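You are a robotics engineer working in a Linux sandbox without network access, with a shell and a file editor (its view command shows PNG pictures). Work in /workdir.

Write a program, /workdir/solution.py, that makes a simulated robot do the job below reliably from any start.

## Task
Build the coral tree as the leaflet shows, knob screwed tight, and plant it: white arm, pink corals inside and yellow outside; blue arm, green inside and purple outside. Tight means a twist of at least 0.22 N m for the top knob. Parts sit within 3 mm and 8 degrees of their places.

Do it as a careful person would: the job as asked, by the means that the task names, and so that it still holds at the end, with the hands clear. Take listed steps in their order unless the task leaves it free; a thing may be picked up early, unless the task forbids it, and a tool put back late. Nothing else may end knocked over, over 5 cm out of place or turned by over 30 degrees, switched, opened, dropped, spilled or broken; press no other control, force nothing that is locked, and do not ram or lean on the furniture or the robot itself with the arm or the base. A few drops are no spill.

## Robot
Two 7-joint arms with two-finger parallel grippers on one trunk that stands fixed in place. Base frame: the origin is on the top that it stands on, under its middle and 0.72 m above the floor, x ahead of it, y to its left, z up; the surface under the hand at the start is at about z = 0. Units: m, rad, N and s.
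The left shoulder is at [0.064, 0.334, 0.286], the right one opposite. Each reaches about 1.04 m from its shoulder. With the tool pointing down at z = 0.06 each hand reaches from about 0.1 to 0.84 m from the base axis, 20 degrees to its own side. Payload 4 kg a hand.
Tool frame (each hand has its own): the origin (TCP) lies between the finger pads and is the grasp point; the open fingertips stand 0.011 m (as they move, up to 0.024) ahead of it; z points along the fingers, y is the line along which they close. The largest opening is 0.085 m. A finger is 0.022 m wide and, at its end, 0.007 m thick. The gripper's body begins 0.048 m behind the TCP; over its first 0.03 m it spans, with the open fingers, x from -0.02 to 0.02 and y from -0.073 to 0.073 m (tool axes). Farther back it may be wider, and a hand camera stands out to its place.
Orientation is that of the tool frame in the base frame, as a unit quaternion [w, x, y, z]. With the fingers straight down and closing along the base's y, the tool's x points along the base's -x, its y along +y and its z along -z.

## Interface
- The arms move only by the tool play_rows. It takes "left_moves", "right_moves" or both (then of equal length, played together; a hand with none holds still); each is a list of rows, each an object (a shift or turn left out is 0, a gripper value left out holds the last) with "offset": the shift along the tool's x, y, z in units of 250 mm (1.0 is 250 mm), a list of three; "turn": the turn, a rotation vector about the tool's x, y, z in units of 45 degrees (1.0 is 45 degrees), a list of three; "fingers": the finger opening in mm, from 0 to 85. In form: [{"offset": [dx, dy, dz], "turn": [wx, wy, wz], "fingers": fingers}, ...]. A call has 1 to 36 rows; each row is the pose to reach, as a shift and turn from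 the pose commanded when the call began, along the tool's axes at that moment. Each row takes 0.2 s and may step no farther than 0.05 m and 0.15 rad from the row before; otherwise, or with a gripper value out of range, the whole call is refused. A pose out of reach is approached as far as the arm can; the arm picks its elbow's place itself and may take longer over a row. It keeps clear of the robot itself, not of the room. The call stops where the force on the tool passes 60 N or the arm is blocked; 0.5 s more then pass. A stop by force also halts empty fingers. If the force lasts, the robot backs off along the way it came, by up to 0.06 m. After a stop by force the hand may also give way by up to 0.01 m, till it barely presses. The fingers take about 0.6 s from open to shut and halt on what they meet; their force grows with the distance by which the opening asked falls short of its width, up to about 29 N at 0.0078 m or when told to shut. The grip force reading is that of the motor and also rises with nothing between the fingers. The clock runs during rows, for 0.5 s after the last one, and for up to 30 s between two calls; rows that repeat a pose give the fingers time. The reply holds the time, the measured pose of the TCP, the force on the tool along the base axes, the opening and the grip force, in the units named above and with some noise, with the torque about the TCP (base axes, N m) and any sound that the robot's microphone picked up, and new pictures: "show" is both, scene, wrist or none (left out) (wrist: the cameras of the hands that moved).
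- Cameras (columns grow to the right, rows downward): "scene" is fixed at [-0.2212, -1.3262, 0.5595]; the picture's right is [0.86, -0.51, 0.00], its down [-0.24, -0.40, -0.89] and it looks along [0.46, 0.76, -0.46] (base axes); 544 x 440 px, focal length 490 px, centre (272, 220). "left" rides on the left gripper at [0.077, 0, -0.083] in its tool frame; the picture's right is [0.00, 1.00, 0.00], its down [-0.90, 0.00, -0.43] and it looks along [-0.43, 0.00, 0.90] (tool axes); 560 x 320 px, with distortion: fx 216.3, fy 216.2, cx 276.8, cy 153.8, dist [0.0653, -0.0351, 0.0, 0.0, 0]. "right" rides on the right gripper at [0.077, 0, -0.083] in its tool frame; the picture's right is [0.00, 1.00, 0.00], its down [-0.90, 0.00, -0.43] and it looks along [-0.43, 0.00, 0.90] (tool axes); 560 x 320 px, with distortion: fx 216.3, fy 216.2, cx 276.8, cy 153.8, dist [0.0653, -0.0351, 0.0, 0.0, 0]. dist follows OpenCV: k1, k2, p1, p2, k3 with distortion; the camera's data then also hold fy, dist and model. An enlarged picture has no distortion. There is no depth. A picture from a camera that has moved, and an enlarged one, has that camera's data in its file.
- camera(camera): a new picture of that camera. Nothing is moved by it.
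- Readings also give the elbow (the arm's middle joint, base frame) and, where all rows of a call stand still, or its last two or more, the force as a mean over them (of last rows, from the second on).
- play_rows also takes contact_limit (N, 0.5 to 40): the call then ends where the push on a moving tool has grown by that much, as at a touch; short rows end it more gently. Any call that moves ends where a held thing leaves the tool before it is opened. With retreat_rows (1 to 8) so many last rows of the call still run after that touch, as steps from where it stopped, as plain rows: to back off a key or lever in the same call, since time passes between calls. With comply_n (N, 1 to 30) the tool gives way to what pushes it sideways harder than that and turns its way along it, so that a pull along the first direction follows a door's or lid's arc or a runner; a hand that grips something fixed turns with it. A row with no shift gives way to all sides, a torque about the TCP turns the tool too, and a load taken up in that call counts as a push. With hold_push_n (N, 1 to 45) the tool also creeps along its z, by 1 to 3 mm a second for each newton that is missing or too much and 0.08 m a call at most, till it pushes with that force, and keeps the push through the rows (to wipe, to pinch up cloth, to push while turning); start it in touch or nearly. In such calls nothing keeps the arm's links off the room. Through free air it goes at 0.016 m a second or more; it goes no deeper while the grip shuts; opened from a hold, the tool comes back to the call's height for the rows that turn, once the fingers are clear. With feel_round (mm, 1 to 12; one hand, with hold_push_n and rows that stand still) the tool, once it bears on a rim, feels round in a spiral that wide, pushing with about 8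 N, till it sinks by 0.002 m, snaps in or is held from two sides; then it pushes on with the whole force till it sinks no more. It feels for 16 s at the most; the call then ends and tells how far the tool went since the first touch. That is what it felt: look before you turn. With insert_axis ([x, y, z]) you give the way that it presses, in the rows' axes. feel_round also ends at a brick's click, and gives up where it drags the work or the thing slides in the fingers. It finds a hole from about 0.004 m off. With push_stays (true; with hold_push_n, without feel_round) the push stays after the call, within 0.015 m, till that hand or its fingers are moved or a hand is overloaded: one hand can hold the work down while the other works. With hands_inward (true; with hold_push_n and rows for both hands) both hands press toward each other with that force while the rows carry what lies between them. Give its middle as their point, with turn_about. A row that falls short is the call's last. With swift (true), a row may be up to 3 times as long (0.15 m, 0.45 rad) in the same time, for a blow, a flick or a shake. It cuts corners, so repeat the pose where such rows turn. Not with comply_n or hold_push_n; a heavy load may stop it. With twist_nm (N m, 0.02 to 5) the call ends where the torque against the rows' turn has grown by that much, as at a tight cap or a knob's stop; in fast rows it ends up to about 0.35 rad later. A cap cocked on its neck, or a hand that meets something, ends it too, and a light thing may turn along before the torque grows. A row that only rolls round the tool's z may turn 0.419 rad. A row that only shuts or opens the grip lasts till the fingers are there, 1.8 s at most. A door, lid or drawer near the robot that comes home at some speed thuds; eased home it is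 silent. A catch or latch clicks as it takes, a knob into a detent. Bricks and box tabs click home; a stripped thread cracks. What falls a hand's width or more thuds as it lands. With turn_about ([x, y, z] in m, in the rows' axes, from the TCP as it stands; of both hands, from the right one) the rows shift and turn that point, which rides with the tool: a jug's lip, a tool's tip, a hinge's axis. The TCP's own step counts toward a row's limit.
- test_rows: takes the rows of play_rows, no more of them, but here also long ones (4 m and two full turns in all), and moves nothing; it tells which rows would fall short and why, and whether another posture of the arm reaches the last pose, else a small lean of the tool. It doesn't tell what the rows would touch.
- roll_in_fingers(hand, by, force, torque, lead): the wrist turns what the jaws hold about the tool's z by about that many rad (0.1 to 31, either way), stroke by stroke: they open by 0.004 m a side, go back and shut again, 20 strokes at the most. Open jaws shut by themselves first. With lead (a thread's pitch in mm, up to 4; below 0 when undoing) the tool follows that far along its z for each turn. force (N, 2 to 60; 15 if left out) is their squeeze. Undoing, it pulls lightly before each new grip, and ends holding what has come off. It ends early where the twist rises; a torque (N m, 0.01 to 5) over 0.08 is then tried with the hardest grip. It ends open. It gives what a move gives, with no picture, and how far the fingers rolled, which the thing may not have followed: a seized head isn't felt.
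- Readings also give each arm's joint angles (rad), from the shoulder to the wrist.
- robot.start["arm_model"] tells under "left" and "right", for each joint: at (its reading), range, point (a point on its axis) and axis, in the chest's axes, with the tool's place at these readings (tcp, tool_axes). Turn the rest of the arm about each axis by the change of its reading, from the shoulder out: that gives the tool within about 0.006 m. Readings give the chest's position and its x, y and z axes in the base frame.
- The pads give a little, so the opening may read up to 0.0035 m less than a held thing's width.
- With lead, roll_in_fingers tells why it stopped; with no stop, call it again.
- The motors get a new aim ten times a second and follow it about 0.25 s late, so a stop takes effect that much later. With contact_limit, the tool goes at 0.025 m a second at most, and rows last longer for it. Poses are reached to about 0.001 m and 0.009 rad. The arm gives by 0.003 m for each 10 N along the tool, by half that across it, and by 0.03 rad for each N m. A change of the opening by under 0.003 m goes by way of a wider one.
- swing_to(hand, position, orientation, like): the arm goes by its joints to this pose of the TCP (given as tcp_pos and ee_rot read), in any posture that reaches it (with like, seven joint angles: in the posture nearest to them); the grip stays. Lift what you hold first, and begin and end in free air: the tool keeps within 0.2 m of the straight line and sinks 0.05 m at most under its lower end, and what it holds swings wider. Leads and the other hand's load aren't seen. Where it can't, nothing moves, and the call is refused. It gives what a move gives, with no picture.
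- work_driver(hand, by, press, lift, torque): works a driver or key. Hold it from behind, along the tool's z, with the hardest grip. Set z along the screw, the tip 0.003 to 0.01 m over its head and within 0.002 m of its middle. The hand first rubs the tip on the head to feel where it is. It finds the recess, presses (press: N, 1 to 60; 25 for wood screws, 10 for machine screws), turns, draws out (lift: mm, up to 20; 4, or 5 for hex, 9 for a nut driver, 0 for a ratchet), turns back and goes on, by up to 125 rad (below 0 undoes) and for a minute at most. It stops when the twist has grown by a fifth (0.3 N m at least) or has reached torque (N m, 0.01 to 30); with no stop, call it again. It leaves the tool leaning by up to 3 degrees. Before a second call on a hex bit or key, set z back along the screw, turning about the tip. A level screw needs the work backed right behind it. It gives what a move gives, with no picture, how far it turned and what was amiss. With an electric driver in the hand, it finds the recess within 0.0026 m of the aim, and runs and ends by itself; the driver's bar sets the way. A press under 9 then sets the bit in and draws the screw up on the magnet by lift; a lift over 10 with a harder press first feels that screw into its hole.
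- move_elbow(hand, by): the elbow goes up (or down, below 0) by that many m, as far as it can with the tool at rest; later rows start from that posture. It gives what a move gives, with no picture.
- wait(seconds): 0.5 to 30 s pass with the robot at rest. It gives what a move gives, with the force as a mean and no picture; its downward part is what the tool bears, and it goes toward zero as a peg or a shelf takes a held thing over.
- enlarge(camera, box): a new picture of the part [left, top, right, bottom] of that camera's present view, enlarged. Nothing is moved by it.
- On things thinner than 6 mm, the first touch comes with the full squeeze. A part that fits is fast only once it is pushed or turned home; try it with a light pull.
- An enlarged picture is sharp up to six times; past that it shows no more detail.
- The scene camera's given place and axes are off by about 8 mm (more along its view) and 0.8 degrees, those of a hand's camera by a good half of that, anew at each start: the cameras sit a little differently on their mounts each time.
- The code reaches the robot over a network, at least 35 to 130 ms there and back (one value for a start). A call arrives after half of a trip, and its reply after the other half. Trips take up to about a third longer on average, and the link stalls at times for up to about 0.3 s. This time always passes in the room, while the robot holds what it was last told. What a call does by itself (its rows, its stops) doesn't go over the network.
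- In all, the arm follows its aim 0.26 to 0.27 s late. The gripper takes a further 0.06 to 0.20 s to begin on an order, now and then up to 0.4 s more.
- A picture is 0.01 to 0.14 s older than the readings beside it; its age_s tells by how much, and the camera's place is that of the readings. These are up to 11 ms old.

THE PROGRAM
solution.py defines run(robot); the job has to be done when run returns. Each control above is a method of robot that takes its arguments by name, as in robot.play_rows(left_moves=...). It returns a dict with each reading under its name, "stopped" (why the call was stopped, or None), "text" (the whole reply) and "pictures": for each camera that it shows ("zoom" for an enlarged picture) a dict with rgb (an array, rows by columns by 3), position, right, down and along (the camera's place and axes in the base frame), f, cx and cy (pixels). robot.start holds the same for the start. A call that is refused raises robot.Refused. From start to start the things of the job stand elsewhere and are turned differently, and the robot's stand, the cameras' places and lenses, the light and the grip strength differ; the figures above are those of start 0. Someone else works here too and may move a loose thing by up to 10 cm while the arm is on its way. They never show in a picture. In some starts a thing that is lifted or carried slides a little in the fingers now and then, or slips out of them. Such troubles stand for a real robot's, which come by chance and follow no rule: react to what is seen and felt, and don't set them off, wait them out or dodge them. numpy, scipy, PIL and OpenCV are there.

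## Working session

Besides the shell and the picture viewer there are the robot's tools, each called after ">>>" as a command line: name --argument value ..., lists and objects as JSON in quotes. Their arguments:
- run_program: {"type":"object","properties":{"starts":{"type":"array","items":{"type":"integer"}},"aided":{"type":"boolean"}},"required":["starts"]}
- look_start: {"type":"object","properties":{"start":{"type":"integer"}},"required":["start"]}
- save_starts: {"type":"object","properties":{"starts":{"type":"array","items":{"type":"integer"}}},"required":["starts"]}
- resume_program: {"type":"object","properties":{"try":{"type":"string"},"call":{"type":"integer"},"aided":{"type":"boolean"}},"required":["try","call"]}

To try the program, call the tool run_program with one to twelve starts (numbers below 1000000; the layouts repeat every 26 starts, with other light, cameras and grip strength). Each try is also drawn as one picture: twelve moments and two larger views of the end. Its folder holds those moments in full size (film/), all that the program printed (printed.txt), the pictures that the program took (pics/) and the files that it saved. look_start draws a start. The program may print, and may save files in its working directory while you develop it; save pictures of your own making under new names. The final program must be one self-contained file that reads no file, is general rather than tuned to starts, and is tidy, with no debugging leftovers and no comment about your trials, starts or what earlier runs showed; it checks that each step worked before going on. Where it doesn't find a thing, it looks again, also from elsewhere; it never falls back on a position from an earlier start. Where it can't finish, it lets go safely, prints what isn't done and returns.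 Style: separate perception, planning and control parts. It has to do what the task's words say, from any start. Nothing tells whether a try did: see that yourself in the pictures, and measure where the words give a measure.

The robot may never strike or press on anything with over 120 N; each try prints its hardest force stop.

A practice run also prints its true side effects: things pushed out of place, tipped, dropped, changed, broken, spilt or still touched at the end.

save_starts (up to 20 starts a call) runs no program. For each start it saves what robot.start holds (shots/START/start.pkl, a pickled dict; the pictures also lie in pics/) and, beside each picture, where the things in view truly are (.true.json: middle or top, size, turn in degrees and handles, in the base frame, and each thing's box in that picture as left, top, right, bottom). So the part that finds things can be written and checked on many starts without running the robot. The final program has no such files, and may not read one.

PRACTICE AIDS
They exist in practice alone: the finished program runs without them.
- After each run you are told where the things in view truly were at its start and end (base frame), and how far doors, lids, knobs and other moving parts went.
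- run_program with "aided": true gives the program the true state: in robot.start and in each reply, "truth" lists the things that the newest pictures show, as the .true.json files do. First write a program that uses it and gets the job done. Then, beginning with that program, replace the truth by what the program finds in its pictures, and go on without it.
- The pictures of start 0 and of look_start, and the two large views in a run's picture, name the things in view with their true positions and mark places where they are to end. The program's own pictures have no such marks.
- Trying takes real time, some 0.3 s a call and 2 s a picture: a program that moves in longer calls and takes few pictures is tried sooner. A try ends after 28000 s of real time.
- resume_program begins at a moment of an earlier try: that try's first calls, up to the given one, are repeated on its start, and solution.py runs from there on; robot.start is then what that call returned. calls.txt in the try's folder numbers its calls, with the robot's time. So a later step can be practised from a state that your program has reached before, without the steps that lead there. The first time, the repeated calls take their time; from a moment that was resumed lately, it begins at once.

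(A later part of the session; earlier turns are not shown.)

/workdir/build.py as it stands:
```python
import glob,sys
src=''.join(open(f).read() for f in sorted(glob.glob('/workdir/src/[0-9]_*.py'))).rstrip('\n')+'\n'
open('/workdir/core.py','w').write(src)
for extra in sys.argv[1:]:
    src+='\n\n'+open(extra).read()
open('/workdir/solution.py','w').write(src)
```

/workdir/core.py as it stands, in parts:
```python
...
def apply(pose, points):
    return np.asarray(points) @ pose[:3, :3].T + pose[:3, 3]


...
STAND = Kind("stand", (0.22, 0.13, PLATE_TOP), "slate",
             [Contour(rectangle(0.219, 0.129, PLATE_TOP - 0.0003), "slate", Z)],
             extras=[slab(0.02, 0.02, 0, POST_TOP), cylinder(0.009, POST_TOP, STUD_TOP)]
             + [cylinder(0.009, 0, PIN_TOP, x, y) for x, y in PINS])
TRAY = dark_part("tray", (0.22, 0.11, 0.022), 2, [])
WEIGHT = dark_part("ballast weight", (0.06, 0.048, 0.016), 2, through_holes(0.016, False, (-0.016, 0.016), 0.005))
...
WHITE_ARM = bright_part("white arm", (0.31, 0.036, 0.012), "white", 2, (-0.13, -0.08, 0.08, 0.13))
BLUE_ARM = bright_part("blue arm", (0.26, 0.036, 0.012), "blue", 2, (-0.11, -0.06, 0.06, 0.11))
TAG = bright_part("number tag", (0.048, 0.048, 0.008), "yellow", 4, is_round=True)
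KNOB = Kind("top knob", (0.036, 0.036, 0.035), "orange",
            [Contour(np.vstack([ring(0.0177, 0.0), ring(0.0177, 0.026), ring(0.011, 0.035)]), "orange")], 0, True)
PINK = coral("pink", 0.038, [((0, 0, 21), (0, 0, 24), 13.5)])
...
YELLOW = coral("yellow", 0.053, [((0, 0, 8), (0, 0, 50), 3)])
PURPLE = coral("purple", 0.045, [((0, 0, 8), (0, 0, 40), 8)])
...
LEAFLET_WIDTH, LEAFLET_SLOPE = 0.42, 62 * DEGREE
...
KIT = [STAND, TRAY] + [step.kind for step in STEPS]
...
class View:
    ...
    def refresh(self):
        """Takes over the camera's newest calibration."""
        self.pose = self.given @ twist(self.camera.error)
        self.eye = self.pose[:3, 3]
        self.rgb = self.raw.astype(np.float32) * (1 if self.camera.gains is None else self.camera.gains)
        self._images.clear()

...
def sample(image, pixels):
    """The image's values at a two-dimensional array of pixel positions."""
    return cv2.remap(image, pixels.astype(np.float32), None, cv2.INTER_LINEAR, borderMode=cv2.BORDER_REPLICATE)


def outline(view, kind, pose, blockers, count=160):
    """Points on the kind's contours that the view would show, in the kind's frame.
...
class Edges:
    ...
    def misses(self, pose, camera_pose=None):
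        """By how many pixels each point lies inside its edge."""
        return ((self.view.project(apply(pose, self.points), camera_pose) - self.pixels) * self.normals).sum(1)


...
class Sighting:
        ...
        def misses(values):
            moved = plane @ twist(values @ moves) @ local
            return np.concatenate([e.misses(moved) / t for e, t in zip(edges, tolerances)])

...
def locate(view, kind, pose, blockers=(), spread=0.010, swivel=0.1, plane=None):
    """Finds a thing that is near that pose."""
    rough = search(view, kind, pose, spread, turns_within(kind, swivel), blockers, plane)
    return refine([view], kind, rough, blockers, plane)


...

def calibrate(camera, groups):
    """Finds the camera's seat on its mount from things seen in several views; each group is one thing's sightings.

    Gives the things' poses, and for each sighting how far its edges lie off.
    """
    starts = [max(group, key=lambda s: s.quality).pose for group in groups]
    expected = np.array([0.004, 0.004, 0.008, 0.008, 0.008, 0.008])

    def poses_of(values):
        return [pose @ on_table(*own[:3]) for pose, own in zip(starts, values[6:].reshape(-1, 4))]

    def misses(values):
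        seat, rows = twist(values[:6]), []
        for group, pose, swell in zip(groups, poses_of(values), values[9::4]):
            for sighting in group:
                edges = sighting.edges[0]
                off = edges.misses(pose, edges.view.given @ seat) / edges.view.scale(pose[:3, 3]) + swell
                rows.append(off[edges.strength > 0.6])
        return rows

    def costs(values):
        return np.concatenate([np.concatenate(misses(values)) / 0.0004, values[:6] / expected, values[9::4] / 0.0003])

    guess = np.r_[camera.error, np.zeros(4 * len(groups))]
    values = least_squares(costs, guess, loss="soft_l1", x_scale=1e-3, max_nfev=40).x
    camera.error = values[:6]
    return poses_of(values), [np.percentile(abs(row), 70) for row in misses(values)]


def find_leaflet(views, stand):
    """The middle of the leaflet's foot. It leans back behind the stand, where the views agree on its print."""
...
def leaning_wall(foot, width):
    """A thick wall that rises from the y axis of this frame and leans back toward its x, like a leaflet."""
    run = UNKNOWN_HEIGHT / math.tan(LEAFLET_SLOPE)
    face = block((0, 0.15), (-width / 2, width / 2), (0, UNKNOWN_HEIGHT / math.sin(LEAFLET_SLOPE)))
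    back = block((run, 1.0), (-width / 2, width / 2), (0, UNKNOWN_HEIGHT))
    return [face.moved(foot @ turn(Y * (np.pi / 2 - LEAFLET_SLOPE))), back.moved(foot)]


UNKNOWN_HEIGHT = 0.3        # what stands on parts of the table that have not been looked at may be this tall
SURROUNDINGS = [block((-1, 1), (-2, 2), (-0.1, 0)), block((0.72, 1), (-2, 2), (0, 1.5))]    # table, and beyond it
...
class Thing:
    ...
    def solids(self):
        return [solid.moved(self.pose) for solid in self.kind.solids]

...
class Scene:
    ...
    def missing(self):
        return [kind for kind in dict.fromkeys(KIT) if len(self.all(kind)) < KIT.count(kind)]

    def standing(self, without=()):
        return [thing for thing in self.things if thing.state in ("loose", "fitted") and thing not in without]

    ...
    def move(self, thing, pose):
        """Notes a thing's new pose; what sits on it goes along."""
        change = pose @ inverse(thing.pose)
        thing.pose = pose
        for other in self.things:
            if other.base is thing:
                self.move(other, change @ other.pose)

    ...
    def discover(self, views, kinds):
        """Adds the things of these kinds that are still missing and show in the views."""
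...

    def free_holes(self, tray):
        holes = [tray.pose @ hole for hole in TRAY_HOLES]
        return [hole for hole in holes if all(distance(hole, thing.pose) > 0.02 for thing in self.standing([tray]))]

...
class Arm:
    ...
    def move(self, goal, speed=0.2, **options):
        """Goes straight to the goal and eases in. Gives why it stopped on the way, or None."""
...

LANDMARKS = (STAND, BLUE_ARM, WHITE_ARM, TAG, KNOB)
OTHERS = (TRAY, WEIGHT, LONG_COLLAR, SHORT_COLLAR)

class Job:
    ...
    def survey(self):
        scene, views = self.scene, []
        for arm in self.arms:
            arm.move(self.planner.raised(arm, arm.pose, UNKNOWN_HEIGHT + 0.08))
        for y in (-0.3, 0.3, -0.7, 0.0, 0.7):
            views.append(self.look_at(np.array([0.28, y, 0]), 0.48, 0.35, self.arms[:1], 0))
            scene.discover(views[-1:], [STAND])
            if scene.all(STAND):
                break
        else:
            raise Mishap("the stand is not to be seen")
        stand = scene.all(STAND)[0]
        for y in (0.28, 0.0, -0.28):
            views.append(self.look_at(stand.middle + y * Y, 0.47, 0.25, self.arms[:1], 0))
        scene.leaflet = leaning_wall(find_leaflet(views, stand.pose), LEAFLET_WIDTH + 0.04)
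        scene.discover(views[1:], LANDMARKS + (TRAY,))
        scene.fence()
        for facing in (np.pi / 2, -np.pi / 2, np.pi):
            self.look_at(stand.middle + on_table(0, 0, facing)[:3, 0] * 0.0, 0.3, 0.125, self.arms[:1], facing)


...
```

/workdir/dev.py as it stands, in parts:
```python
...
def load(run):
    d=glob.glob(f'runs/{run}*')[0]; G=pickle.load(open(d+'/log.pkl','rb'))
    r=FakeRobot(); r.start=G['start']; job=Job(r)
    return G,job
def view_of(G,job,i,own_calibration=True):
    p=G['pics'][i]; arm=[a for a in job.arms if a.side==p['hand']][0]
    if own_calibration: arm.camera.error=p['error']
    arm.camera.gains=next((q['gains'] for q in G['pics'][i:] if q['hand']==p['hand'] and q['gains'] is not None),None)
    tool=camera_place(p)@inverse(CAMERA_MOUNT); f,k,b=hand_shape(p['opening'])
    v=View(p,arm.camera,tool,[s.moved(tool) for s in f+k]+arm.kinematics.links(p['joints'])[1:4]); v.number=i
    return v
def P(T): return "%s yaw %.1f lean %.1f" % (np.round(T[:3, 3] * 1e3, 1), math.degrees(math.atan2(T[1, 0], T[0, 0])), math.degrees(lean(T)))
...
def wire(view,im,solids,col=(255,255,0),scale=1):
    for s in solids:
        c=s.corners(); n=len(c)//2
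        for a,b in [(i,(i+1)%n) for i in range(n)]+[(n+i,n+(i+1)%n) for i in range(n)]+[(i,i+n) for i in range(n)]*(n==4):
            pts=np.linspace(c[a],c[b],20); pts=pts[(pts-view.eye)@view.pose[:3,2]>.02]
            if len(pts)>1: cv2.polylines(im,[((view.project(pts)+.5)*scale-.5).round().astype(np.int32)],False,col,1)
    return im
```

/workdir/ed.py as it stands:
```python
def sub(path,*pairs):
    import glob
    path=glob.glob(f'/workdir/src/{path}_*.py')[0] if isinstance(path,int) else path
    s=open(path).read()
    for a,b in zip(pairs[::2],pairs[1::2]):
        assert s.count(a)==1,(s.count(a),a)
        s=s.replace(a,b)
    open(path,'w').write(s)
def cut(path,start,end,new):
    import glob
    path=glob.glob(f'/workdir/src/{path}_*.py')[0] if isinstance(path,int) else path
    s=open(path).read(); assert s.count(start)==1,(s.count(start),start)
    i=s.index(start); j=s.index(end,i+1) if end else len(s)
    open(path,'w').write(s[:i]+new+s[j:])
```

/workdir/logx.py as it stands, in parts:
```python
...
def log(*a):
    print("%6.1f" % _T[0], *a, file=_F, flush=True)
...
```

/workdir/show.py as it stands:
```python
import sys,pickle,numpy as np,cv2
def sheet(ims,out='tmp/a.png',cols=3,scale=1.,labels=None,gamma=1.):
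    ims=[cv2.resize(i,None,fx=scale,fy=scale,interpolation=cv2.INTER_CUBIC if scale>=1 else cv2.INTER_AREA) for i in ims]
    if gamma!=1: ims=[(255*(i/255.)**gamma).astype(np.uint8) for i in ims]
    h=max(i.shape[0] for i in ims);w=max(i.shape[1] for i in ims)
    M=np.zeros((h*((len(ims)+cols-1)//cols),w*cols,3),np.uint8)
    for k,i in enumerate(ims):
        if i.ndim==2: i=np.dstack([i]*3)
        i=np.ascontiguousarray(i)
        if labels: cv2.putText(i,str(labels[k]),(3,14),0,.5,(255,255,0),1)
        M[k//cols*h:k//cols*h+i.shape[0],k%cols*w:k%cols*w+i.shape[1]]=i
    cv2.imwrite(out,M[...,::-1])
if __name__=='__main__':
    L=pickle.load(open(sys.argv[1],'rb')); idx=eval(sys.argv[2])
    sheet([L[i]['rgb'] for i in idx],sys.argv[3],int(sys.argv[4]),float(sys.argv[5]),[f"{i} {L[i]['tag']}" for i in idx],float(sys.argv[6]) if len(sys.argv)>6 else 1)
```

View /workdir/tmp/a.png

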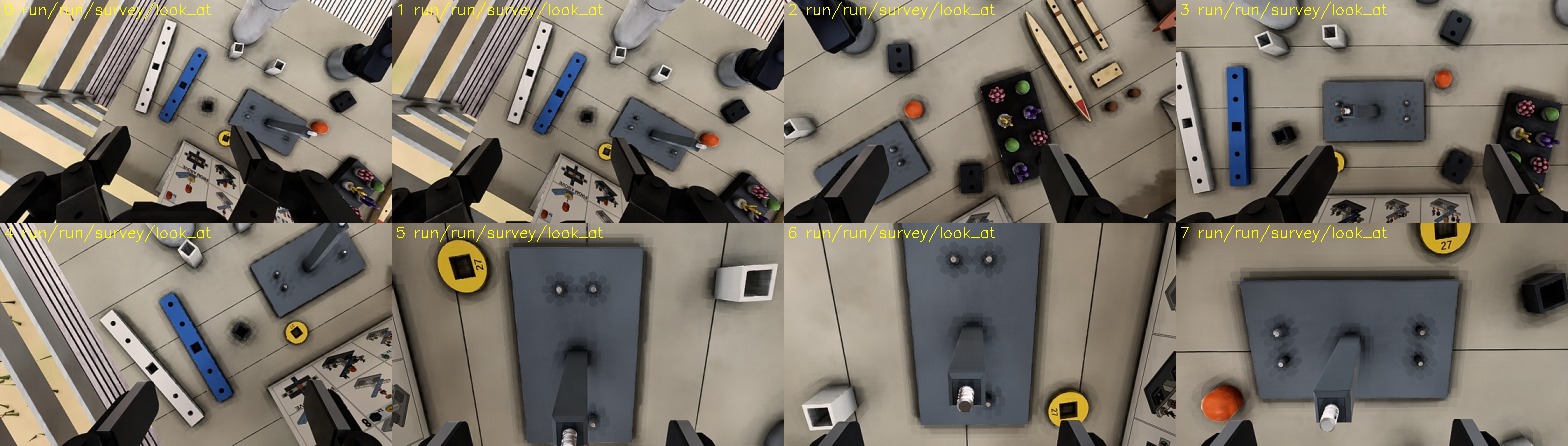

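```bash
cd /workdir && python - <<'E'
from ed import *
sub(7,"0.47, 0.25, self.arms[:1], 0))","0.47, 0.26, self.arms[:1], np.pi))","for y in (0.28, 0.0, -0.28)","for y in (-0.28, 0.0, 0.28)",
"for facing in (np.pi / 2, -np.pi / 2, np.pi):","for facing in (np.pi / 2, -np.pi / 2):")
E
python build.py logx.py
```

```text
(no output)
```

>>> run_program --starts '[7,8,13,22,41,30,45,27]' --aided true

```text
start 7: the program ran to its end; ended at 57 s after 16 calls; force stops 0; side effects: none; picture: runs/011_start7/film.png
truly, at the start (base frame, m): ballast weight middle [0.17, -0.36, 0.008], turned -118.0 degrees; ballast weight middle [0.415, -0.424, 0.008], turned -83.0 degrees; long collar middle [0.178, -0.612, 0.025], turned -116.0 degrees; white arm middle [0.246, -0.893, 0.006], turned 7.0 degrees; long collar middle [0.29, -0.663, 0.025], turned -102.0 degrees; blue arm middle [0.369, -0.807, 0.006], turned 1.0 degrees; short collar middle [0.231, -0.696, 0.013], turned -105.0 degrees; number tag middle [0.398, -0.68, 0.004], turned -81.0 degrees; pink coral middle [0.208, -0.203, 0.033], turned -88.0 degrees; pink coral middle [0.313, -0.142, 0.033], turned -38.0 degrees; yellow coral middle [0.367, -0.14, 0.041], turned -88.0 degrees; yellow coral middle [0.262, -0.2, 0.041], turned -38.0 degrees; green coral middle [0.205, -0.147, 0.029], turned -88.0 degrees; green coral middle [0.316, -0.198, 0.029], turned -38.0 degrees; purple coral middle [0.259, -0.145, 0.037], turned -88.0 degrees; purple coral middle [0.37, -0.196, 0.037], turned -38.0 degrees
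truly, at the end (base frame, m): ballast weight middle [0.17, -0.36, 0.008], turned -118.0 degrees; ballast weight middle [0.415, -0.424, 0.008], turned -83.0 degrees; long collar middle [0.178, -0.612, 0.025], turned -116.0 degrees; white arm middle [0.246, -0.893, 0.006], turned 7.0 degrees; long collar middle [0.29, -0.663, 0.025], turned -102.0 degrees; blue arm middle [0.369, -0.807, 0.006], turned 1.0 degrees; short collar middle [0.231, -0.696, 0.013], turned -105.0 degrees; number tag middle [0.398, -0.68, 0.004], turned -81.0 degrees; pink coral middle [0.208, -0.203, 0.033], turned -88.0 degrees; pink coral middle [0.313, -0.142, 0.033], turned -38.0 degrees; yellow coral middle [0.367, -0.14, 0.041], turned -88.0 degrees; yellow coral middle [0.262, -0.2, 0.041], turned -38.0 degrees; green coral middle [0.205, -0.147, 0.029], turned -88.0 degrees; green coral middle [0.316, -0.198, 0.029], turned -38.0 degrees; purple coral middle [0.259, -0.145, 0.037], turned -88.0 degrees; purple coral middle [0.37, -0.196, 0.037], turned -38.0 degrees
sim 57 s, real 50 s, 16 calls, 7 pictures

start 8: the program ran to its end; ended at 52 s after 17 calls; force stops 0; side effects: none; picture: runs/011_start8/film.png
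truly, at the start (base frame, m): ballast weight middle [0.068, 0.134, 0.008], turned -72.0 degrees; ballast weight middle [0.352, 0.199, 0.008], turned -114.0 degrees; white arm middle [0.336, -0.348, 0.006], turned 3.0 degrees; long collar middle [0.137, -0.056, 0.025], turned -85.0 degrees; blue arm middle [0.272, -0.273, 0.006], turned 5.0 degrees; short collar middle [0.252, -0.128, 0.013], turned -120.0 degrees; number tag middle [0.325, -0.165, 0.004], turned -88.0 degrees; pink coral middle [0.179, 0.334, 0.033], turned -77.0 degrees; pink coral middle [0.271, 0.413, 0.033], turned -27.0 degrees; yellow coral middle [0.324, 0.425, 0.041], turned -77.0 degrees; yellow coral middle [0.231, 0.346, 0.041], turned -27.0 degrees; green coral middle [0.166, 0.389, 0.029], turned -77.0 degrees; green coral middle [0.284, 0.359, 0.029], turned -27.0 degrees; purple coral middle [0.219, 0.401, 0.037], turned -77.0 degrees; purple coral middle [0.337, 0.371, 0.037], turned -27.0 degrees; top knob middle [0.233, 0.187, 0.018], turned -114.0 degrees
truly, at the end (base frame, m): ballast weight middle [0.068, 0.134, 0.008], turned -72.0 degrees; ballast weight middle [0.352, 0.199, 0.008], turned -114.0 degrees; white arm middle [0.336, -0.348, 0.006], turned 3.0 degrees; long collar middle [0.137, -0.056, 0.025], turned -85.0 degrees; blue arm middle [0.272, -0.273, 0.006], turned 5.0 degrees; short collar middle [0.252, -0.128, 0.013], turned -120.0 degrees; number tag middle [0.325, -0.165, 0.004], turned -88.0 degrees; pink coral middle [0.179, 0.334, 0.033], turned -77.0 degrees; pink coral middle [0.271, 0.413, 0.033], turned -27.0 degrees; yellow coral middle [0.324, 0.425, 0.041], turned -77.0 degrees; yellow coral middle [0.231, 0.346, 0.041], turned -27.0 degrees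; green coral middle [0.166, 0.389, 0.029], turned -77.0 degrees; green coral middle [0.284, 0.359, 0.029], turned -27.0 degrees; purple coral middle [0.219, 0.401, 0.037], turned -77.0 degrees; purple coral middle [0.337, 0.371, 0.037], turned -27.0 degrees; top knob middle [0.233, 0.187, 0.018], turned -114.0 degrees
sim 52 s, real 47 s, 17 calls, 7 pictures

start 13: the program ran to its end; ended at 53 s after 16 calls; force stops 0; side effects: none; picture: runs/011_start13/film.png
truly, at the start (base frame, m): ballast weight middle [0.164, -0.316, 0.008], turned -68.0 degrees; ballast weight middle [0.397, -0.326, 0.008], turned -84.0 degrees; white arm middle [0.233, -0.905, 0.006], turned 11.0 degrees; long collar middle [0.12, -0.686, 0.025], turned -122.0 degrees; blue arm middle [0.346, -0.805, 0.006], turned -2.0 degrees; short collar middle [0.266, -0.74, 0.013], turned -102.0 degrees; number tag middle [0.409, -0.691, 0.004], turned -103.0 degrees; pink coral middle [0.094, -0.223, 0.033], turned -72.0 degrees; pink coral middle [0.18, -0.137, 0.033], turned -22.0 degrees; yellow coral middle [0.231, -0.121, 0.041], turned -72.0 degrees; yellow coral middle [0.145, -0.207, 0.041], turned -22.0 degrees; green coral middle [0.197, -0.19, 0.029], turned -22.0 degrees; purple coral middle [0.128, -0.154, 0.037], turned -72.0 degrees; purple coral middle [0.248, -0.174, 0.037], turned -22.0 degrees; top knob middle [0.295, -0.311, 0.018], turned -110.0 degrees; leaflet middle [0.562, -0.509, 0.133], turned -92.0 degrees
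truly, at the end (base frame, m): ballast weight middle [0.164, -0.316, 0.008], turned -68.0 degrees; ballast weight middle [0.397, -0.326, 0.008], turned -84.0 degrees; long collar middle [0.151, -0.749, 0.025], turned -87.0 degrees; white arm middle [0.233, -0.905, 0.006], turned 11.0 degrees; long collar middle [0.12, -0.686, 0.025], turned -122.0 degrees; blue arm middle [0.346, -0.805, 0.006], turned -2.0 degrees; short collar middle [0.266, -0.74, 0.013], turned -102.0 degrees; number tag middle [0.409, -0.691, 0.004], turned -103.0 degrees; pink coral middle [0.094, -0.223, 0.033], turned -72.0 degrees; pink coral middle [0.18, -0.137, 0.033], turned -22.0 degrees; yellow coral middle [0.231, -0.121, 0.041], turned -72.0 degrees; yellow coral middle [0.145, -0.207, 0.041], turned -22.0 degrees; green coral middle [0.197, -0.19, 0.029], turned -22.0 degrees; purple coral middle [0.128, -0.154, 0.037], turned -72.0 degrees; purple coral middle [0.248, -0.174, 0.037], turned -22.0 degrees; top knob middle [0.295, -0.311, 0.018], turned -110.0 degrees
sim 53 s, real 42 s, 16 calls, 7 pictures

start 22: the program ran to its end; ended at 56 s after 16 calls; force stops 0; side effects: none; picture: runs/011_start22/film.png
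truly, at the start (base frame, m): ballast weight middle [0.195, -0.33, 0.008], turned -78.0 degrees; ballast weight middle [0.372, -0.308, 0.008], turned -82.0 degrees; long collar middle [0.046, -0.612, 0.025], turned -78.0 degrees; white arm middle [0.36, -0.907, 0.006], turned 6.0 degrees; long collar middle [0.191, -0.667, 0.025], turned -115.0 degrees; blue arm middle [0.27, -0.812, 0.006], turned 4.0 degrees; short collar middle [0.341, -0.732, 0.013], turned -93.0 degrees; number tag middle [0.398, -0.731, 0.004], turned -86.0 degrees; pink coral middle [0.216, -0.219, 0.033], turned -89.0 degrees; pink coral middle [0.322, -0.16, 0.033], turned -39.0 degrees; yellow coral middle [0.376, -0.159, 0.041], turned -89.0 degrees; yellow coral middle [0.27, -0.217, 0.041], turned -39.0 degrees; green coral middle [0.214, -0.163, 0.029], turned -89.0 degrees; green coral middle [0.324, -0.216, 0.029], turned -39.0 degrees; purple coral middle [0.268, -0.162, 0.037], turned -89.0 degrees; purple coral middle [0.378, -0.215, 0.037], turned -39.0 degrees
truly, at the end (base frame, m): ballast weight middle [0.195, -0.33, 0.008], turned -78.0 degrees; ballast weight middle [0.372, -0.308, 0.008], turned -82.0 degrees; long collar middle [0.046, -0.612, 0.025], turned -78.0 degrees; white arm middle [0.36, -0.907, 0.006], turned 6.0 degrees; long collar middle [0.191, -0.667, 0.025], turned -115.0 degrees; blue arm middle [0.27, -0.812, 0.006], turned 4.0 degrees; short collar middle [0.341, -0.732, 0.013], turned -93.0 degrees; number tag middle [0.398, -0.731, 0.004], turned -86.0 degrees; pink coral middle [0.216, -0.219, 0.033], turned -89.0 degrees; pink coral middle [0.322, -0.16, 0.033], turned -39.0 degrees; yellow coral middle [0.376, -0.159, 0.041], turned -89.0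 degrees; yellow coral middle [0.27, -0.217, 0.041], turned -39.0 degrees; green coral middle [0.214, -0.163, 0.029], turned -89.0 degrees; green coral middle [0.324, -0.216, 0.029], turned -39.0 degrees; purple coral middle [0.268, -0.162, 0.037], turned -89.0 degrees; purple coral middle [0.378, -0.215, 0.037], turned -39.0 degrees
sim 56 s, real 42 s, 16 calls, 7 pictures

start 41: the program ran to its end; ended at 56 s after 16 calls; force stops 0; side effects: none; picture: runs/011_start41/film.png
truly, at the start (base frame, m): ballast weight middle [0.207, -0.328, 0.008], turned -104.0 degrees; ballast weight middle [0.41, -0.383, 0.008], turned -123.0 degrees; long collar middle [0.227, -0.671, 0.025], turned -93.0 degrees; white arm middle [0.369, -0.916, 0.006], turned -9.0 degrees; long collar middle [0.326, -0.675, 0.025], turned -84.0 degrees; blue arm middle [0.303, -0.811, 0.006], turned -9.0 degrees; short collar middle [0.307, -0.725, 0.013], turned -94.0 degrees; number tag middle [0.422, -0.71, 0.004], turned -77.0 degrees; pink coral middle [0.293, -0.17, 0.033], turned -101.0 degrees; pink coral middle [0.41, -0.136, 0.033], turned -51.0 degrees; yellow coral middle [0.463, -0.146, 0.041], turned -101.0 degrees; yellow coral middle [0.346, -0.181, 0.041], turned -51.0 degrees; green coral middle [0.304, -0.115, 0.029], turned -101.0 degrees; green coral middle [0.399, -0.191, 0.029], turned -51.0 degrees; purple coral middle [0.357, -0.126, 0.037], turned -101.0 degrees; purple coral middle [0.452, -0.202, 0.037], turned -51.0 degrees
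truly, at the end (base frame, m): ballast weight middle [0.207, -0.328, 0.008], turned -104.0 degrees; ballast weight middle [0.41, -0.383, 0.008], turned -123.0 degrees; long collar middle [0.227, -0.671, 0.025], turned -93.0 degrees; white arm middle [0.369, -0.916, 0.006], turned -9.0 degrees; long collar middle [0.326, -0.675, 0.025], turned -84.0 degrees; blue arm middle [0.303, -0.811, 0.006], turned -9.0 degrees; short collar middle [0.307, -0.725, 0.013], turned -94.0 degrees; number tag middle [0.422, -0.71, 0.004], turned -77.0 degrees; pink coral middle [0.293, -0.17, 0.033], turned -101.0 degrees; pink coral middle [0.41, -0.136, 0.033], turned -51.0 degrees; yellow coral middle [0.463, -0.146, 0.041], turned -101.0 degrees; yellow coral middle [0.346, -0.181, 0.041], turned -51.0 degrees; green coral middle [0.304, -0.115, 0.029], turned -101.0 degrees; green coral middle [0.399, -0.191, 0.029], turned -51.0 degrees; purple coral middle [0.357, -0.126, 0.037], turned -101.0 degrees; purple coral middle [0.452, -0.202, 0.037], turned -51.0 degrees
sim 56 s, real 41 s, 16 calls, 7 pictures

start 30: the program ran to its end; ended at 53 s after 17 calls; force stops 0; side effects: none; picture: runs/011_start30/film.png
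truly, at the start (base frame, m): ballast weight middle [0.104, -0.035, 0.008], turned -111.0 degrees; ballast weight middle [0.417, 0.076, 0.008], turned -125.0 degrees; long collar middle [0.175, -0.34, 0.025], turned -116.0 degrees; white arm middle [0.235, -0.52, 0.006], turned 9.0 degrees; blue arm middle [0.335, -0.403, 0.006], turned 1.0 degrees; short collar middle [0.297, -0.29, 0.013], turned -103.0 degrees; number tag middle [0.406, -0.301, 0.004], turned -84.0 degrees; pink coral middle [0.209, 0.196, 0.033], turned -103.0 degrees; pink coral middle [0.326, 0.227, 0.033], turned -53.0 degrees; yellow coral middle [0.379, 0.215, 0.041], turned -103.0 degrees; yellow coral middle [0.261, 0.184, 0.041], turned -53.0 degrees; green coral middle [0.221, 0.251, 0.029], turned -103.0 degrees; green coral middle [0.314, 0.173, 0.029], turned -53.0 degrees; purple coral middle [0.274, 0.239, 0.037], turned -103.0 degrees; purple coral middle [0.367, 0.16, 0.037], turned -53.0 degrees; top knob middle [0.401, -0.028, 0.018], turned -69.0 degrees
truly, at the end (base frame, m): ballast weight middle [0.104, -0.035, 0.008], turned -111.0 degrees; ballast weight middle [0.417, 0.076, 0.008], turned -125.0 degrees; long collar middle [0.175, -0.34, 0.025], turned -116.0 degrees; white arm middle [0.235, -0.52, 0.006], turned 9.0 degrees; long collar middle [0.142, -0.24, 0.025], turned -113.0 degrees; blue arm middle [0.335, -0.403, 0.006], turned 1.0 degrees; short collar middle [0.297, -0.29, 0.013], turned -103.0 degrees; number tag middle [0.406, -0.301, 0.004], turned -84.0 degrees; pink coral middle [0.209, 0.196, 0.033], turned -103.0 degrees; pink coral middle [0.326, 0.227, 0.033], turned -53.0 degrees; yellow coral middle [0.379, 0.215, 0.041], turned -103.0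 degrees; yellow coral middle [0.261, 0.184, 0.041], turned -53.0 degrees; green coral middle [0.221, 0.251, 0.029], turned -103.0 degrees; green coral middle [0.314, 0.173, 0.029], turned -53.0 degrees; purple coral middle [0.274, 0.239, 0.037], turned -103.0 degrees; purple coral middle [0.367, 0.16, 0.037], turned -53.0 degrees
sim 53 s, real 48 s, 17 calls, 7 pictures

start 45: the program ran to its end; ended at 56 s after 17 calls; force stops 0; side effects: none; picture: runs/011_start45/film.png
truly, at the start (base frame, m): ballast weight middle [0.167, -0.022, 0.008], turned -112.0 degrees; ballast weight middle [0.412, 0.029, 0.008], turned -107.0 degrees; long collar middle [0.159, -0.289, 0.025], turned -62.0 degrees; white arm middle [0.326, -0.553, 0.006], turned 2.0 degrees; long collar middle [0.283, -0.324, 0.025], turned -89.0 degrees; blue arm middle [0.402, -0.472, 0.006], turned -4.0 degrees; short collar middle [0.376, -0.379, 0.013], turned -84.0 degrees; number tag middle [0.459, -0.332, 0.004], turned -106.0 degrees; pink coral middle [0.233, 0.208, 0.033], turned -30.0 degrees; yellow coral middle [0.286, 0.218, 0.041], turned -80.0 degrees; yellow coral middle [0.19, 0.143, 0.041], turned -30.0 degrees; green coral middle [0.243, 0.153, 0.029], turned -30.0 degrees; purple coral middle [0.18, 0.198, 0.037], turned -80.0 degrees; purple coral middle [0.297, 0.163, 0.037], turned -30.0 degrees; top knob middle [0.333, -0.018, 0.018], turned -91.0 degrees; leaflet middle [0.613, -0.205, 0.133], turned -94.0 degrees
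truly, at the end (base frame, m): ballast weight middle [0.167, -0.022, 0.008], turned -112.0 degrees; ballast weight middle [0.412, 0.029, 0.008], turned -107.0 degrees; long collar middle [0.159, -0.289, 0.025], turned -62.0 degrees; white arm middle [0.326, -0.553, 0.006], turned 2.0 degrees; long collar middle [0.283, -0.324, 0.025], turned -89.0 degrees; blue arm middle [0.402, -0.472, 0.006], turned -4.0 degrees; short collar middle [0.376, -0.379, 0.013], turned -84.0 degrees; number tag middle [0.459, -0.332, 0.004], turned -106.0 degrees; pink coral middle [0.233, 0.208, 0.033], turned -30.0 degrees; yellow coral middle [0.286, 0.218, 0.041], turned -80.0 degrees; yellow coral middle [0.19, 0.143, 0.041], turned -30.0 degrees; green coral middle [0.243, 0.153, 0.029], turned -30.0 degrees; purple coral middle [0.18, 0.198, 0.037], turned -80.0 degrees; purple coral middle [0.297, 0.163, 0.037], turned -30.0 degrees; top knob middle [0.333, -0.018, 0.018], turned -91.0 degrees; tree foot middle [0.34, -0.17, 0.092], turned -90.0 degrees
sim 56 s, real 41 s, 17 calls, 7 pictures

start 27: the program ran to its end; ended at 52 s after 16 calls; force stops 0; side effects: none; picture: runs/011_start27/film.png
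truly, at the start (base frame, m): ballast weight middle [0.215, -0.334, 0.008], turned -106.0 degrees; ballast weight middle [0.414, -0.389, 0.008], turned -94.0 degrees; long collar middle [0.109, -0.686, 0.025], turned -103.0 degrees; white arm middle [0.368, -0.911, 0.006], turned 14.0 degrees; long collar middle [0.244, -0.737, 0.025], turned -85.0 degrees; blue arm middle [0.231, -0.799, 0.006], turned 3.0 degrees; short collar middle [0.247, -0.668, 0.013], turned -103.0 degrees; number tag middle [0.409, -0.709, 0.004], turned -63.0 degrees; pink coral middle [0.274, -0.232, 0.033], turned -83.0 degrees; pink coral middle [0.374, -0.163, 0.033], turned -33.0 degrees; yellow coral middle [0.428, -0.156, 0.041], turned -83.0 degrees; yellow coral middle [0.328, -0.225, 0.041], turned -33.0 degrees; green coral middle [0.267, -0.176, 0.029], turned -83.0 degrees; green coral middle [0.381, -0.218, 0.029], turned -33.0 degrees; purple coral middle [0.321, -0.17, 0.037], turned -83.0 degrees; purple coral middle [0.435, -0.212, 0.037], turned -33.0 degrees
truly, at the end (base frame, m): ballast weight middle [0.215, -0.334, 0.008], turned -106.0 degrees; ballast weight middle [0.414, -0.389, 0.008], turned -94.0 degrees; long collar middle [0.109, -0.686, 0.025], turned -103.0 degrees; white arm middle [0.368, -0.911, 0.006], turned 14.0 degrees; long collar middle [0.244, -0.737, 0.025], turned -85.0 degrees; blue arm middle [0.231, -0.799, 0.006], turned 3.0 degrees; short collar middle [0.247, -0.668, 0.013], turned -103.0 degrees; number tag middle [0.409, -0.709, 0.004], turned -63.0 degrees; pink coral middle [0.274, -0.232, 0.033], turned -83.0 degrees; pink coral middle [0.374, -0.163, 0.033], turned -33.0 degrees; yellow coral middle [0.428, -0.156, 0.041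], turned -83.0 degrees; yellow coral middle [0.328, -0.225, 0.041], turned -33.0 degrees; green coral middle [0.267, -0.176, 0.029], turned -83.0 degrees; green coral middle [0.381, -0.218, 0.029], turned -33.0 degrees; purple coral middle [0.321, -0.17, 0.037], turned -83.0 degrees; purple coral middle [0.435, -0.212, 0.037], turned -33.0 degrees
sim 52 s, real 47 s, 16 calls, 7 pictures
```

```bash
cd /workdir && python - <<'E'
from ed import *
sub(4,'''    def free_holes(self''','''    def calibrate(self, views):
        """Calibrates the camera that took these views on the well-marked things that several of them show."""
        for spread in (0.025, 0.006):
            groups = {}
            for thing in self.standing():
                if thing.kind in LANDMARKS:
                    blockers = self.blockers(thing)
                    group = [locate(view, thing.kind, thing.pose, blockers, spread, 0.03) for view in views
                             if outline(view, thing.kind, thing.pose, blockers)[3] > 0.5]
                    groups[thing] = [seen for seen in group if seen.quality > 0.5]
            groups = {thing: group for thing, group in groups.items() if len(group) > 1}
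            if not groups:
                return False
            for thing, pose in zip(groups, fit_camera(views[0].camera, list(groups.values()))):
                self.move(thing, pose)
            for view in views:
                view.refresh()
        return True

    def free_holes(self''',
'''UNKNOWN_HEIGHT = 0.3  ''','''LANDMARKS = (STAND, BLUE_ARM, WHITE_ARM, TAG, KNOB, TRAY)
UNKNOWN_HEIGHT = 0.3  ''')
sub(7,'''LANDMARKS = (STAND, BLUE_ARM, WHITE_ARM, TAG, KNOB)
OTHERS = (TRAY, WEIGHT''','''OTHERS = (WEIGHT''')
cut(3,"def calibrate(camera","    starts =",'''def fit_camera(camera, groups):
    """Finds the camera's seat on its mount. Each group holds one thing's sightings; gives the things' poses."""
''')
sub(3,"    return poses_of(values), [np.percentile(abs(row), 70) for row in misses(values)]","    return poses_of(values)")
E
python build.py logx.py; cat >> dev.py <<'E'
def truths(G):
    T={}
    for p in [G['start']]+G['pics']:
        t=p.get('truth') or []
        for x in (t['things'] if isinstance(t,dict) else t): T[(x['name'],tuple(x['centre']))]=x
    return list(T.values())
def err(thing,T):
    n={'stand':'tree foot'}.get(thing.kind.name,thing.kind.name)
    c=[t for t in T if n in t['name']]
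    if not c: return '?'
    t=min(c,key=lambda t:np.linalg.norm(t['centre'][:2]-thing.pose[:2,3]))
    return '%.1f,%.1f,%.0f'%(*((thing.pose[:2,3]-t['centre'][:2])*1e3),(math.degrees(math.atan2(thing.pose[1,0],thing.pose[0,0]))-t['yaw']+45)%90-45)
E
cat > t5.py <<'E'
from dev import *
import core
ims=[]
for d in sys.argv[1:]:
    G,job=load('011_start'+d); sc=job.scene; T=truths(G)
    V=[view_of(G,job,i,False) for i in range(1,7)]; cam=V[0].camera; t=time.time()
    sc.discover(V[:1],[STAND]); sc.calibrate(V[:4]); e1=cam.error*1e3
    foot=find_leaflet(V[:4],sc.things[0].pose); sc.leaflet=leaning_wall(foot,LEAFLET_WIDTH+.04)
    Q=[];f=sc.candidates
    def c(*a):
        r=f(*a); Q.append(a[1].name[:3]+str([round(float(x.quality),2) for x in r[:KIT.count(a[1])+1]])); return r
    sc.candidates=c
    sc.discover(V[:4],LANDMARKS+OTHERS); sc.calibrate(V)
    print(d,'%.0fs'%(time.time()-t),e1,cam.error*1e3,'leaflet',apply(foot,(.07,0,0))[:2],P(foot)[-18:-8],[(x['centre'],x['yaw']) for x in T if x['name']=='leaflet'][:1],'MISSING',[k.name for k in sc.missing()])
    print('  ',*Q); print('  ',*[x.kind.name[:3]+':'+err(x,T) for x in sc.things if x.kind not in (YELLOW,PURPLE,PINK)])
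    for v in (V[0],V[2]): ims.append(wire(v,v.raw.copy(),[x.solids[0] for x in sc.things]+sc.leaflet[:1]))
sheet(ims,cols=4,scale=.9)
E
python t5.py 7 8 13 22 41 30 45 27
```

```text
7 9s [ 2.53  4.93  2.74 13.87  1.7   4.89] [1.84 1.61 3.02 7.35 2.63 4.01] leaflet [ 0.54 -0.51] ] yaw 0.0  [] MISSING ['pink coral', 'yellow coral', 'green coral', 'purple coral']
   blu[0.98, 0.63] whi[0.98, 0.4] num[0.98] top[0.89] tra[0.6, 0.55] bal[0.81, 0.73, 0.53] lon[0.96, 0.7] sho[0.74, 0.43]
   sta:? blu:-0.3,0.2,-0 whi:-0.7,0.5,0 num:-0.6,0.6,-1 top:? tra:? bal:-0.7,0.3,-0 bal:-0.0,0.3,-0 lon:-1.1,0.1,1 lon:-1.1,0.4,0 sho:-0.4,0.3,-1
8 9s [-2.22  2.71  7.49 -0.81 -1.81 -6.46] [-2.16 -1.15  7.76 -8.99 -1.64 -6.38] leaflet [0.48 0.05] ] yaw 2.0  [] MISSING ['green coral', 'purple coral']
   blu[0.95, 0.63] whi[0.94] num[0.96] top[0.91] tra[0.51, 0.36] bal[0.78, 0.62, 0.39] lon[0.77, 0.63, 0.27] sho[0.63, 0.38]
   sta:? blu:0.6,1.1,0 whi:0.3,0.4,-0 num:0.1,-0.1,-1 top:-0.0,0.6,7 tra:? bal:-0.0,0.2,0 bal:0.2,0.2,0 lon:0.6,0.6,1 lon:0.3,0.1,-0 sho:-0.3,0.5,1 gre:0.1,-0.5,40
13 9s [ 0.59  0.43 -8.54 -5.4   1.02 -1.66] [ 0.07  2.5  -7.49 -1.19  1.77 -1.51] leaflet [ 0.54 -0.51]  yaw -2.0  [([0.562, -0.509, 0.133], -92.0)] MISSING []
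   blu[0.94, 0.62] whi[0.95] num[0.96] top[0.86] tra[0.68, 0.49] bal[0.83, 0.75, 0.41] lon[0.85, 0.83] sho[0.67, 0.4]
   sta:-0.1,-0.5,0 blu:-0.1,-0.3,-0 whi:-0.2,0.1,0 num:-0.5,-0.4,-0 top:-0.1,-0.2,4 tra:? bal:-0.0,-0.3,-0 bal:-1.1,-0.3,1 lon:-1.0,-0.4,0 lon:-0.7,-0.5,-0 sho:-0.3,-0.8,0 gre:0.1,0.5,-1 gre:-0.1,-0.8,39
22 9s [-0.03 -2.85 -2.15 -7.95  3.3   1.76] [-0.22 -1.9  -1.53 -5.86  3.3   1.52] leaflet [ 0.53 -0.62] ] yaw 2.0  [] MISSING ['long collar']
   blu[0.97, 0.39] whi[0.94] num[0.97] top[0.85] tra[0.7, 0.56] bal[0.74, 0.68, 0.33] lon[0.83, 0.38, 0.17] sho[0.66, 0.45]
   sta:? blu:-1.5,0.5,-0 whi:-1.3,0.3,0 num:-1.0,0.3,-0 top:? tra:? bal:-1.2,0.4,-0 bal:-0.3,-0.5,0 lon:-1.6,0.1,0 sho:-0.8,0.1,0 gre:-0.9,1.1,0 gre:-1.5,0.7,40
41 9s [-0.2   0.37 -3.79 -1.83 -3.09  2.94] [-1.4   5.67 -5.43 -3.04  2.84  1.38] leaflet [ 0.55 -0.53] ] yaw 0.0  [] MISSING ['tray', 'top knob', 'pink coral', 'yellow coral', 'green coral', 'purple coral']
   blu[0.87, 0.52] whi[0.89, 0.52] num[0.93] top[0.31] tra[0.34] bal[0.51, 0.51, 0.47] lon[0.89, 0.82, 0.39] sho[0.6, 0.45]
   sta:? blu:0.2,-0.5,0 whi:0.4,-0.4,0 num:-0.5,0.2,-1 bal:6.7,2.8,1 bal:99.1,610.0,32 lon:5.9,1.3,0 lon:6.2,1.2,0 sho:6.6,1.5,2
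30 11s [  0.85  -0.49 -11.23   1.35  -6.7   -0.2 ] [  0.52  -1.73 -10.79  -1.23  -6.53   0.15] leaflet [ 0.55 -0.13] ] yaw 0.0  [] MISSING []
   blu[0.95, 0.58] whi[0.96] num[0.97] top[0.87] tra[0.7, 0.53] bal[0.96, 0.75, 0.44] lon[0.86, 0.84, 0.36] sho[0.58, 0.46]
   sta:? blu:0.7,0.3,0 whi:0.8,-0.2,-0 num:0.5,-0.4,-0 top:0.7,-0.3,-34 tra:? bal:-0.0,-0.1,1 bal:-0.2,-0.0,0 lon:0.4,-0.4,1 lon:0.2,0.2,1 sho:0.8,-0.2,-1 gre:0.2,0.2,40 gre:0.1,0.4,0
45 10s [ 0.04  3.18 -7.27 -6.5   4.82  0.69] [ 0.15  2.54 -6.8  -7.74  3.93  0.87] leaflet [ 0.58 -0.22]  yaw -2.0  [([0.613, -0.205, 0.133], -94.0)] MISSING ['short collar', 'green coral']
   blu[0.94, 0.59] whi[0.93] num[0.92] top[0.87] tra[0.57, 0.34] bal[0.96, 0.62, 0.41] lon[0.79, 0.7, 0.31] sho[0.5, 0.37]
   sta:0.1,0.4,-0 blu:0.0,0.8,0 whi:-0.4,0.8,0 num:-0.5,0.1,1 top:-0.2,-0.1,20 tra:? bal:-1.2,1.7,-0 bal:0.5,0.1,-0 lon:0.2,0.0,0 lon:0.0,0.2,0 gre:0.1,1.9,41
27 10s [ 0.03  5.11  2.5  -3.33  1.62 -5.79] [-1.32  5.15  3.16 -3.13  3.98 -5.78] leaflet [ 0.55 -0.51] ] yaw 0.0  [] MISSING []
   blu[0.97, 0.45] whi[0.97] num[0.95] top[0.89] tra[0.53, 0.41] bal[0.87, 0.79, 0.33] lon[0.89, 0.77] sho[0.73]
   sta:? blu:-0.7,0.0,-1 whi:-1.2,-0.9,-0 num:-0.8,-0.7,-0 top:? tra:? bal:-0.9,0.2,-0 bal:-0.8,-0.7,-0 lon:-0.9,-0.5,0 lon:-1.1,-0.8,1 sho:-0.7,-0.6,-0 gre:0.1,-0.3,-0 gre:0.1,-0.9,40
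```

View /workdir/tmp/a.png

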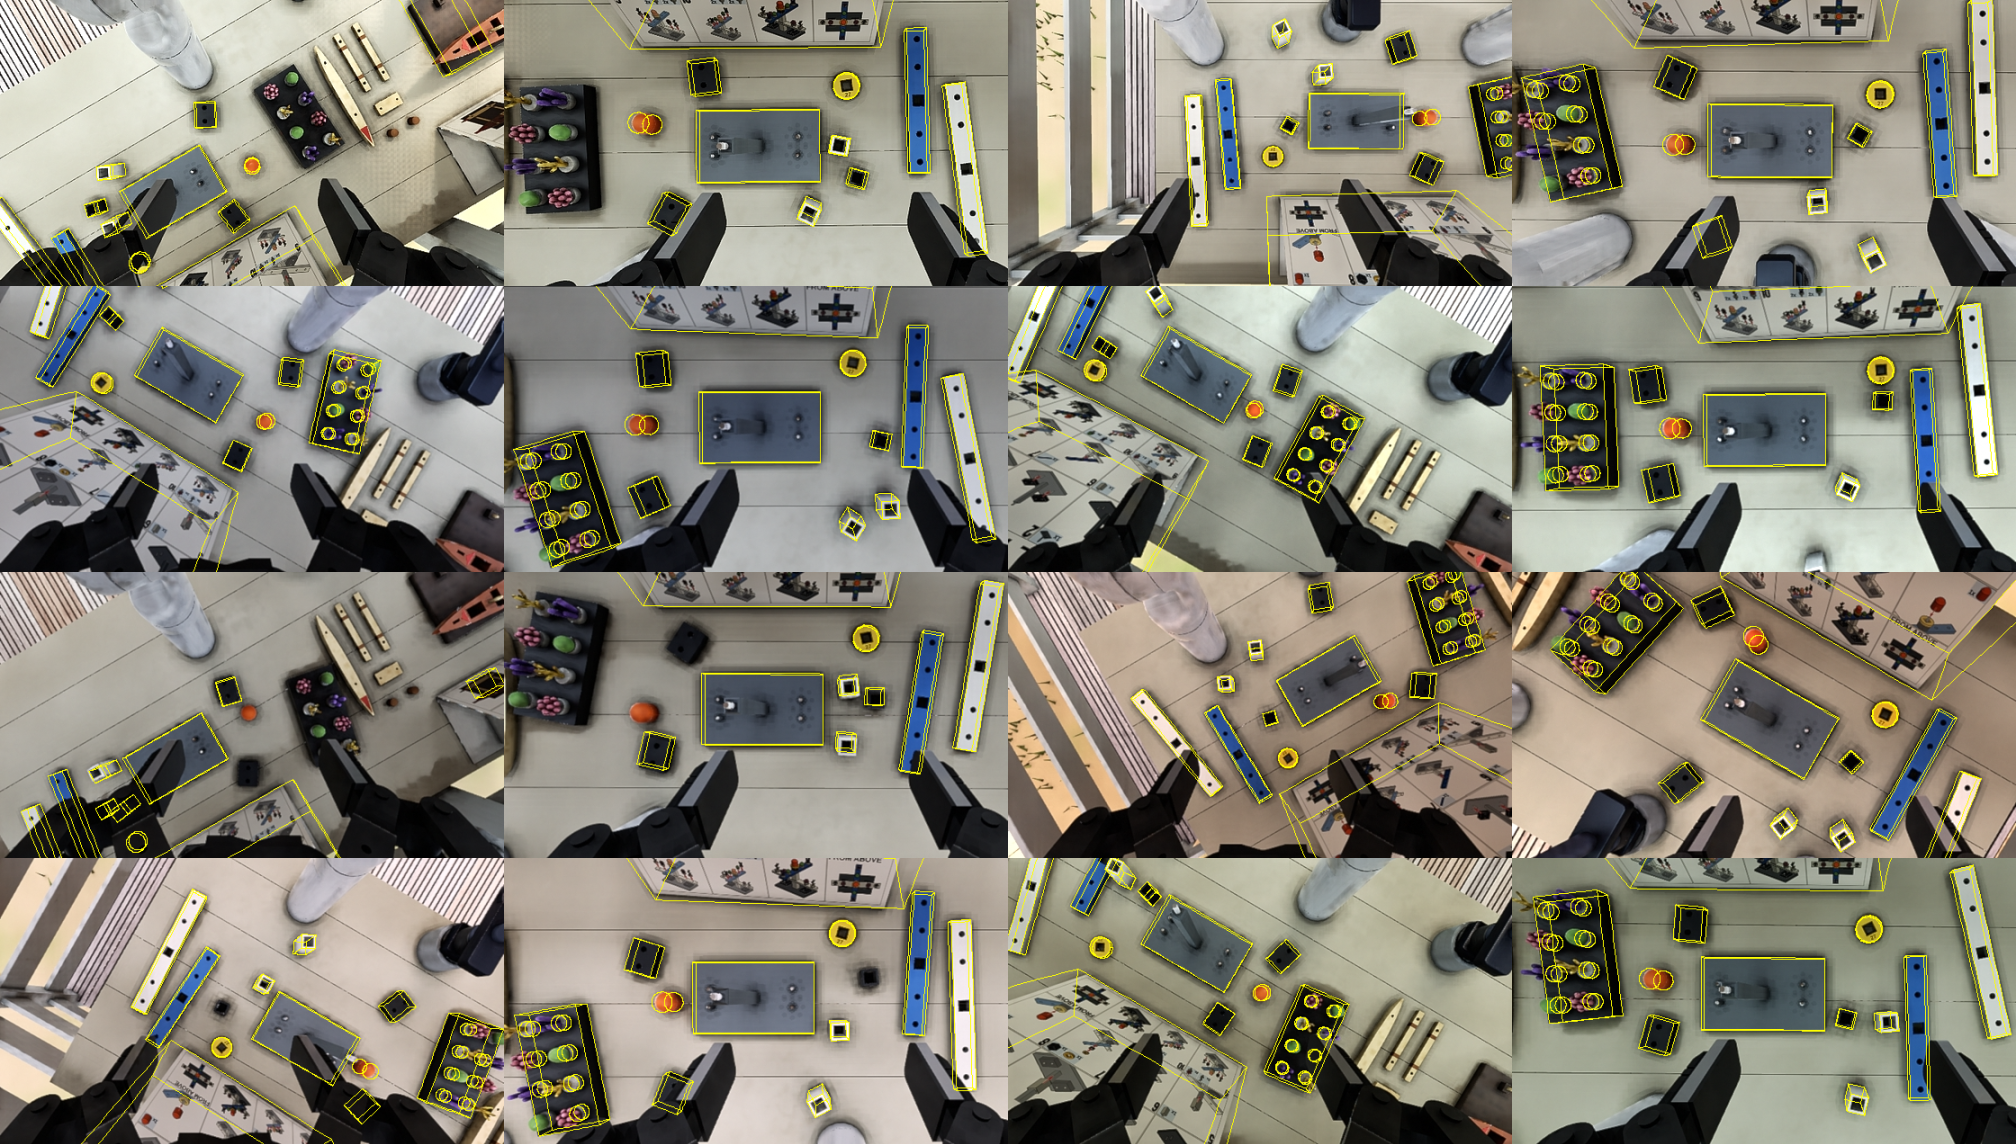

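```bash
cd /workdir && cat > t6.py <<'E'
from dev import *
L=pickle.load(open('runs/005_start0/log.pkl','rb'))
def reg(a,b):
    # warp b (more zoomed) into a's pixels by stated intrinsics, then find the residual affine
    s=b['f']/a['f']; B=cv2.GaussianBlur(b['rgb'].mean(2).astype(np.float32),(0,0),.8*s); A=cv2.GaussianBlur(a['rgb'].mean(2).astype(np.float32),(0,0),.5)
    if 'dist' in a:
        K=np.array([[a['f'],0,a['cx']],[0,a['fy'],a['cy']],[0,0,1]]); A=cv2.undistort(A,K,a['dist'])
    g=np.dstack(np.meshgrid(np.arange(20,540,2.),np.arange(20,300,2.)))
    def r(x):
        return (sample(A,(g-(b['cx'],b['cy']))/s*(1+x[2])+(a['cx'],a['cy'])+x[:2])*(1+x[3])+x[4]-sample(B,g)).ravel()
    x=np.zeros(5)
    for _ in range(8):
        J=np.array([(r(x+d)-r(x-d))/2/d.sum() for d in np.diag([.25,.25,.003,.01,1])]).T; x-=np.linalg.lstsq(J,r(x),rcond=None)[0]
    print('zoom %.2f'%s,'shift',x[:2],'scale %.4f'%x[2],'if corner convention %.2f'%(-.5+.5/s))
for k in (0,5,10):
    reg(L[k],L[k+1]);reg(L[k+1],L[k+2]);reg(L[k+1],L[k+3])
E
python t6.py
```

```text
zoom 1.91 shift [-0.53  0.1 ] scale -0.0029 if corner convention -0.24
zoom 1.90 shift [-0.13 -0.24] scale 0.0011 if corner convention -0.24
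zoom 3.33 shift [-0.99 -0.31] scale 0.0138 if corner convention -0.35
zoom 2.05 shift [-0.39 -0.13] scale -0.0010 if corner convention -0.26
zoom 2.30 shift [ 0.02 -2.79] scale 0.0177 if corner convention -0.28
zoom 3.37 shift [-1.12 -0.83] scale 0.0136 if corner convention -0.35
zoom 1.96 shift [-0.41 -0.24] scale -0.0001 if corner convention -0.24
zoom 2.06 shift [-0.37 -0.94] scale 0.0038 if corner convention -0.26
zoom 3.56 shift [-0.42 -2.2 ] scale 0.0152 if corner convention -0.36
```

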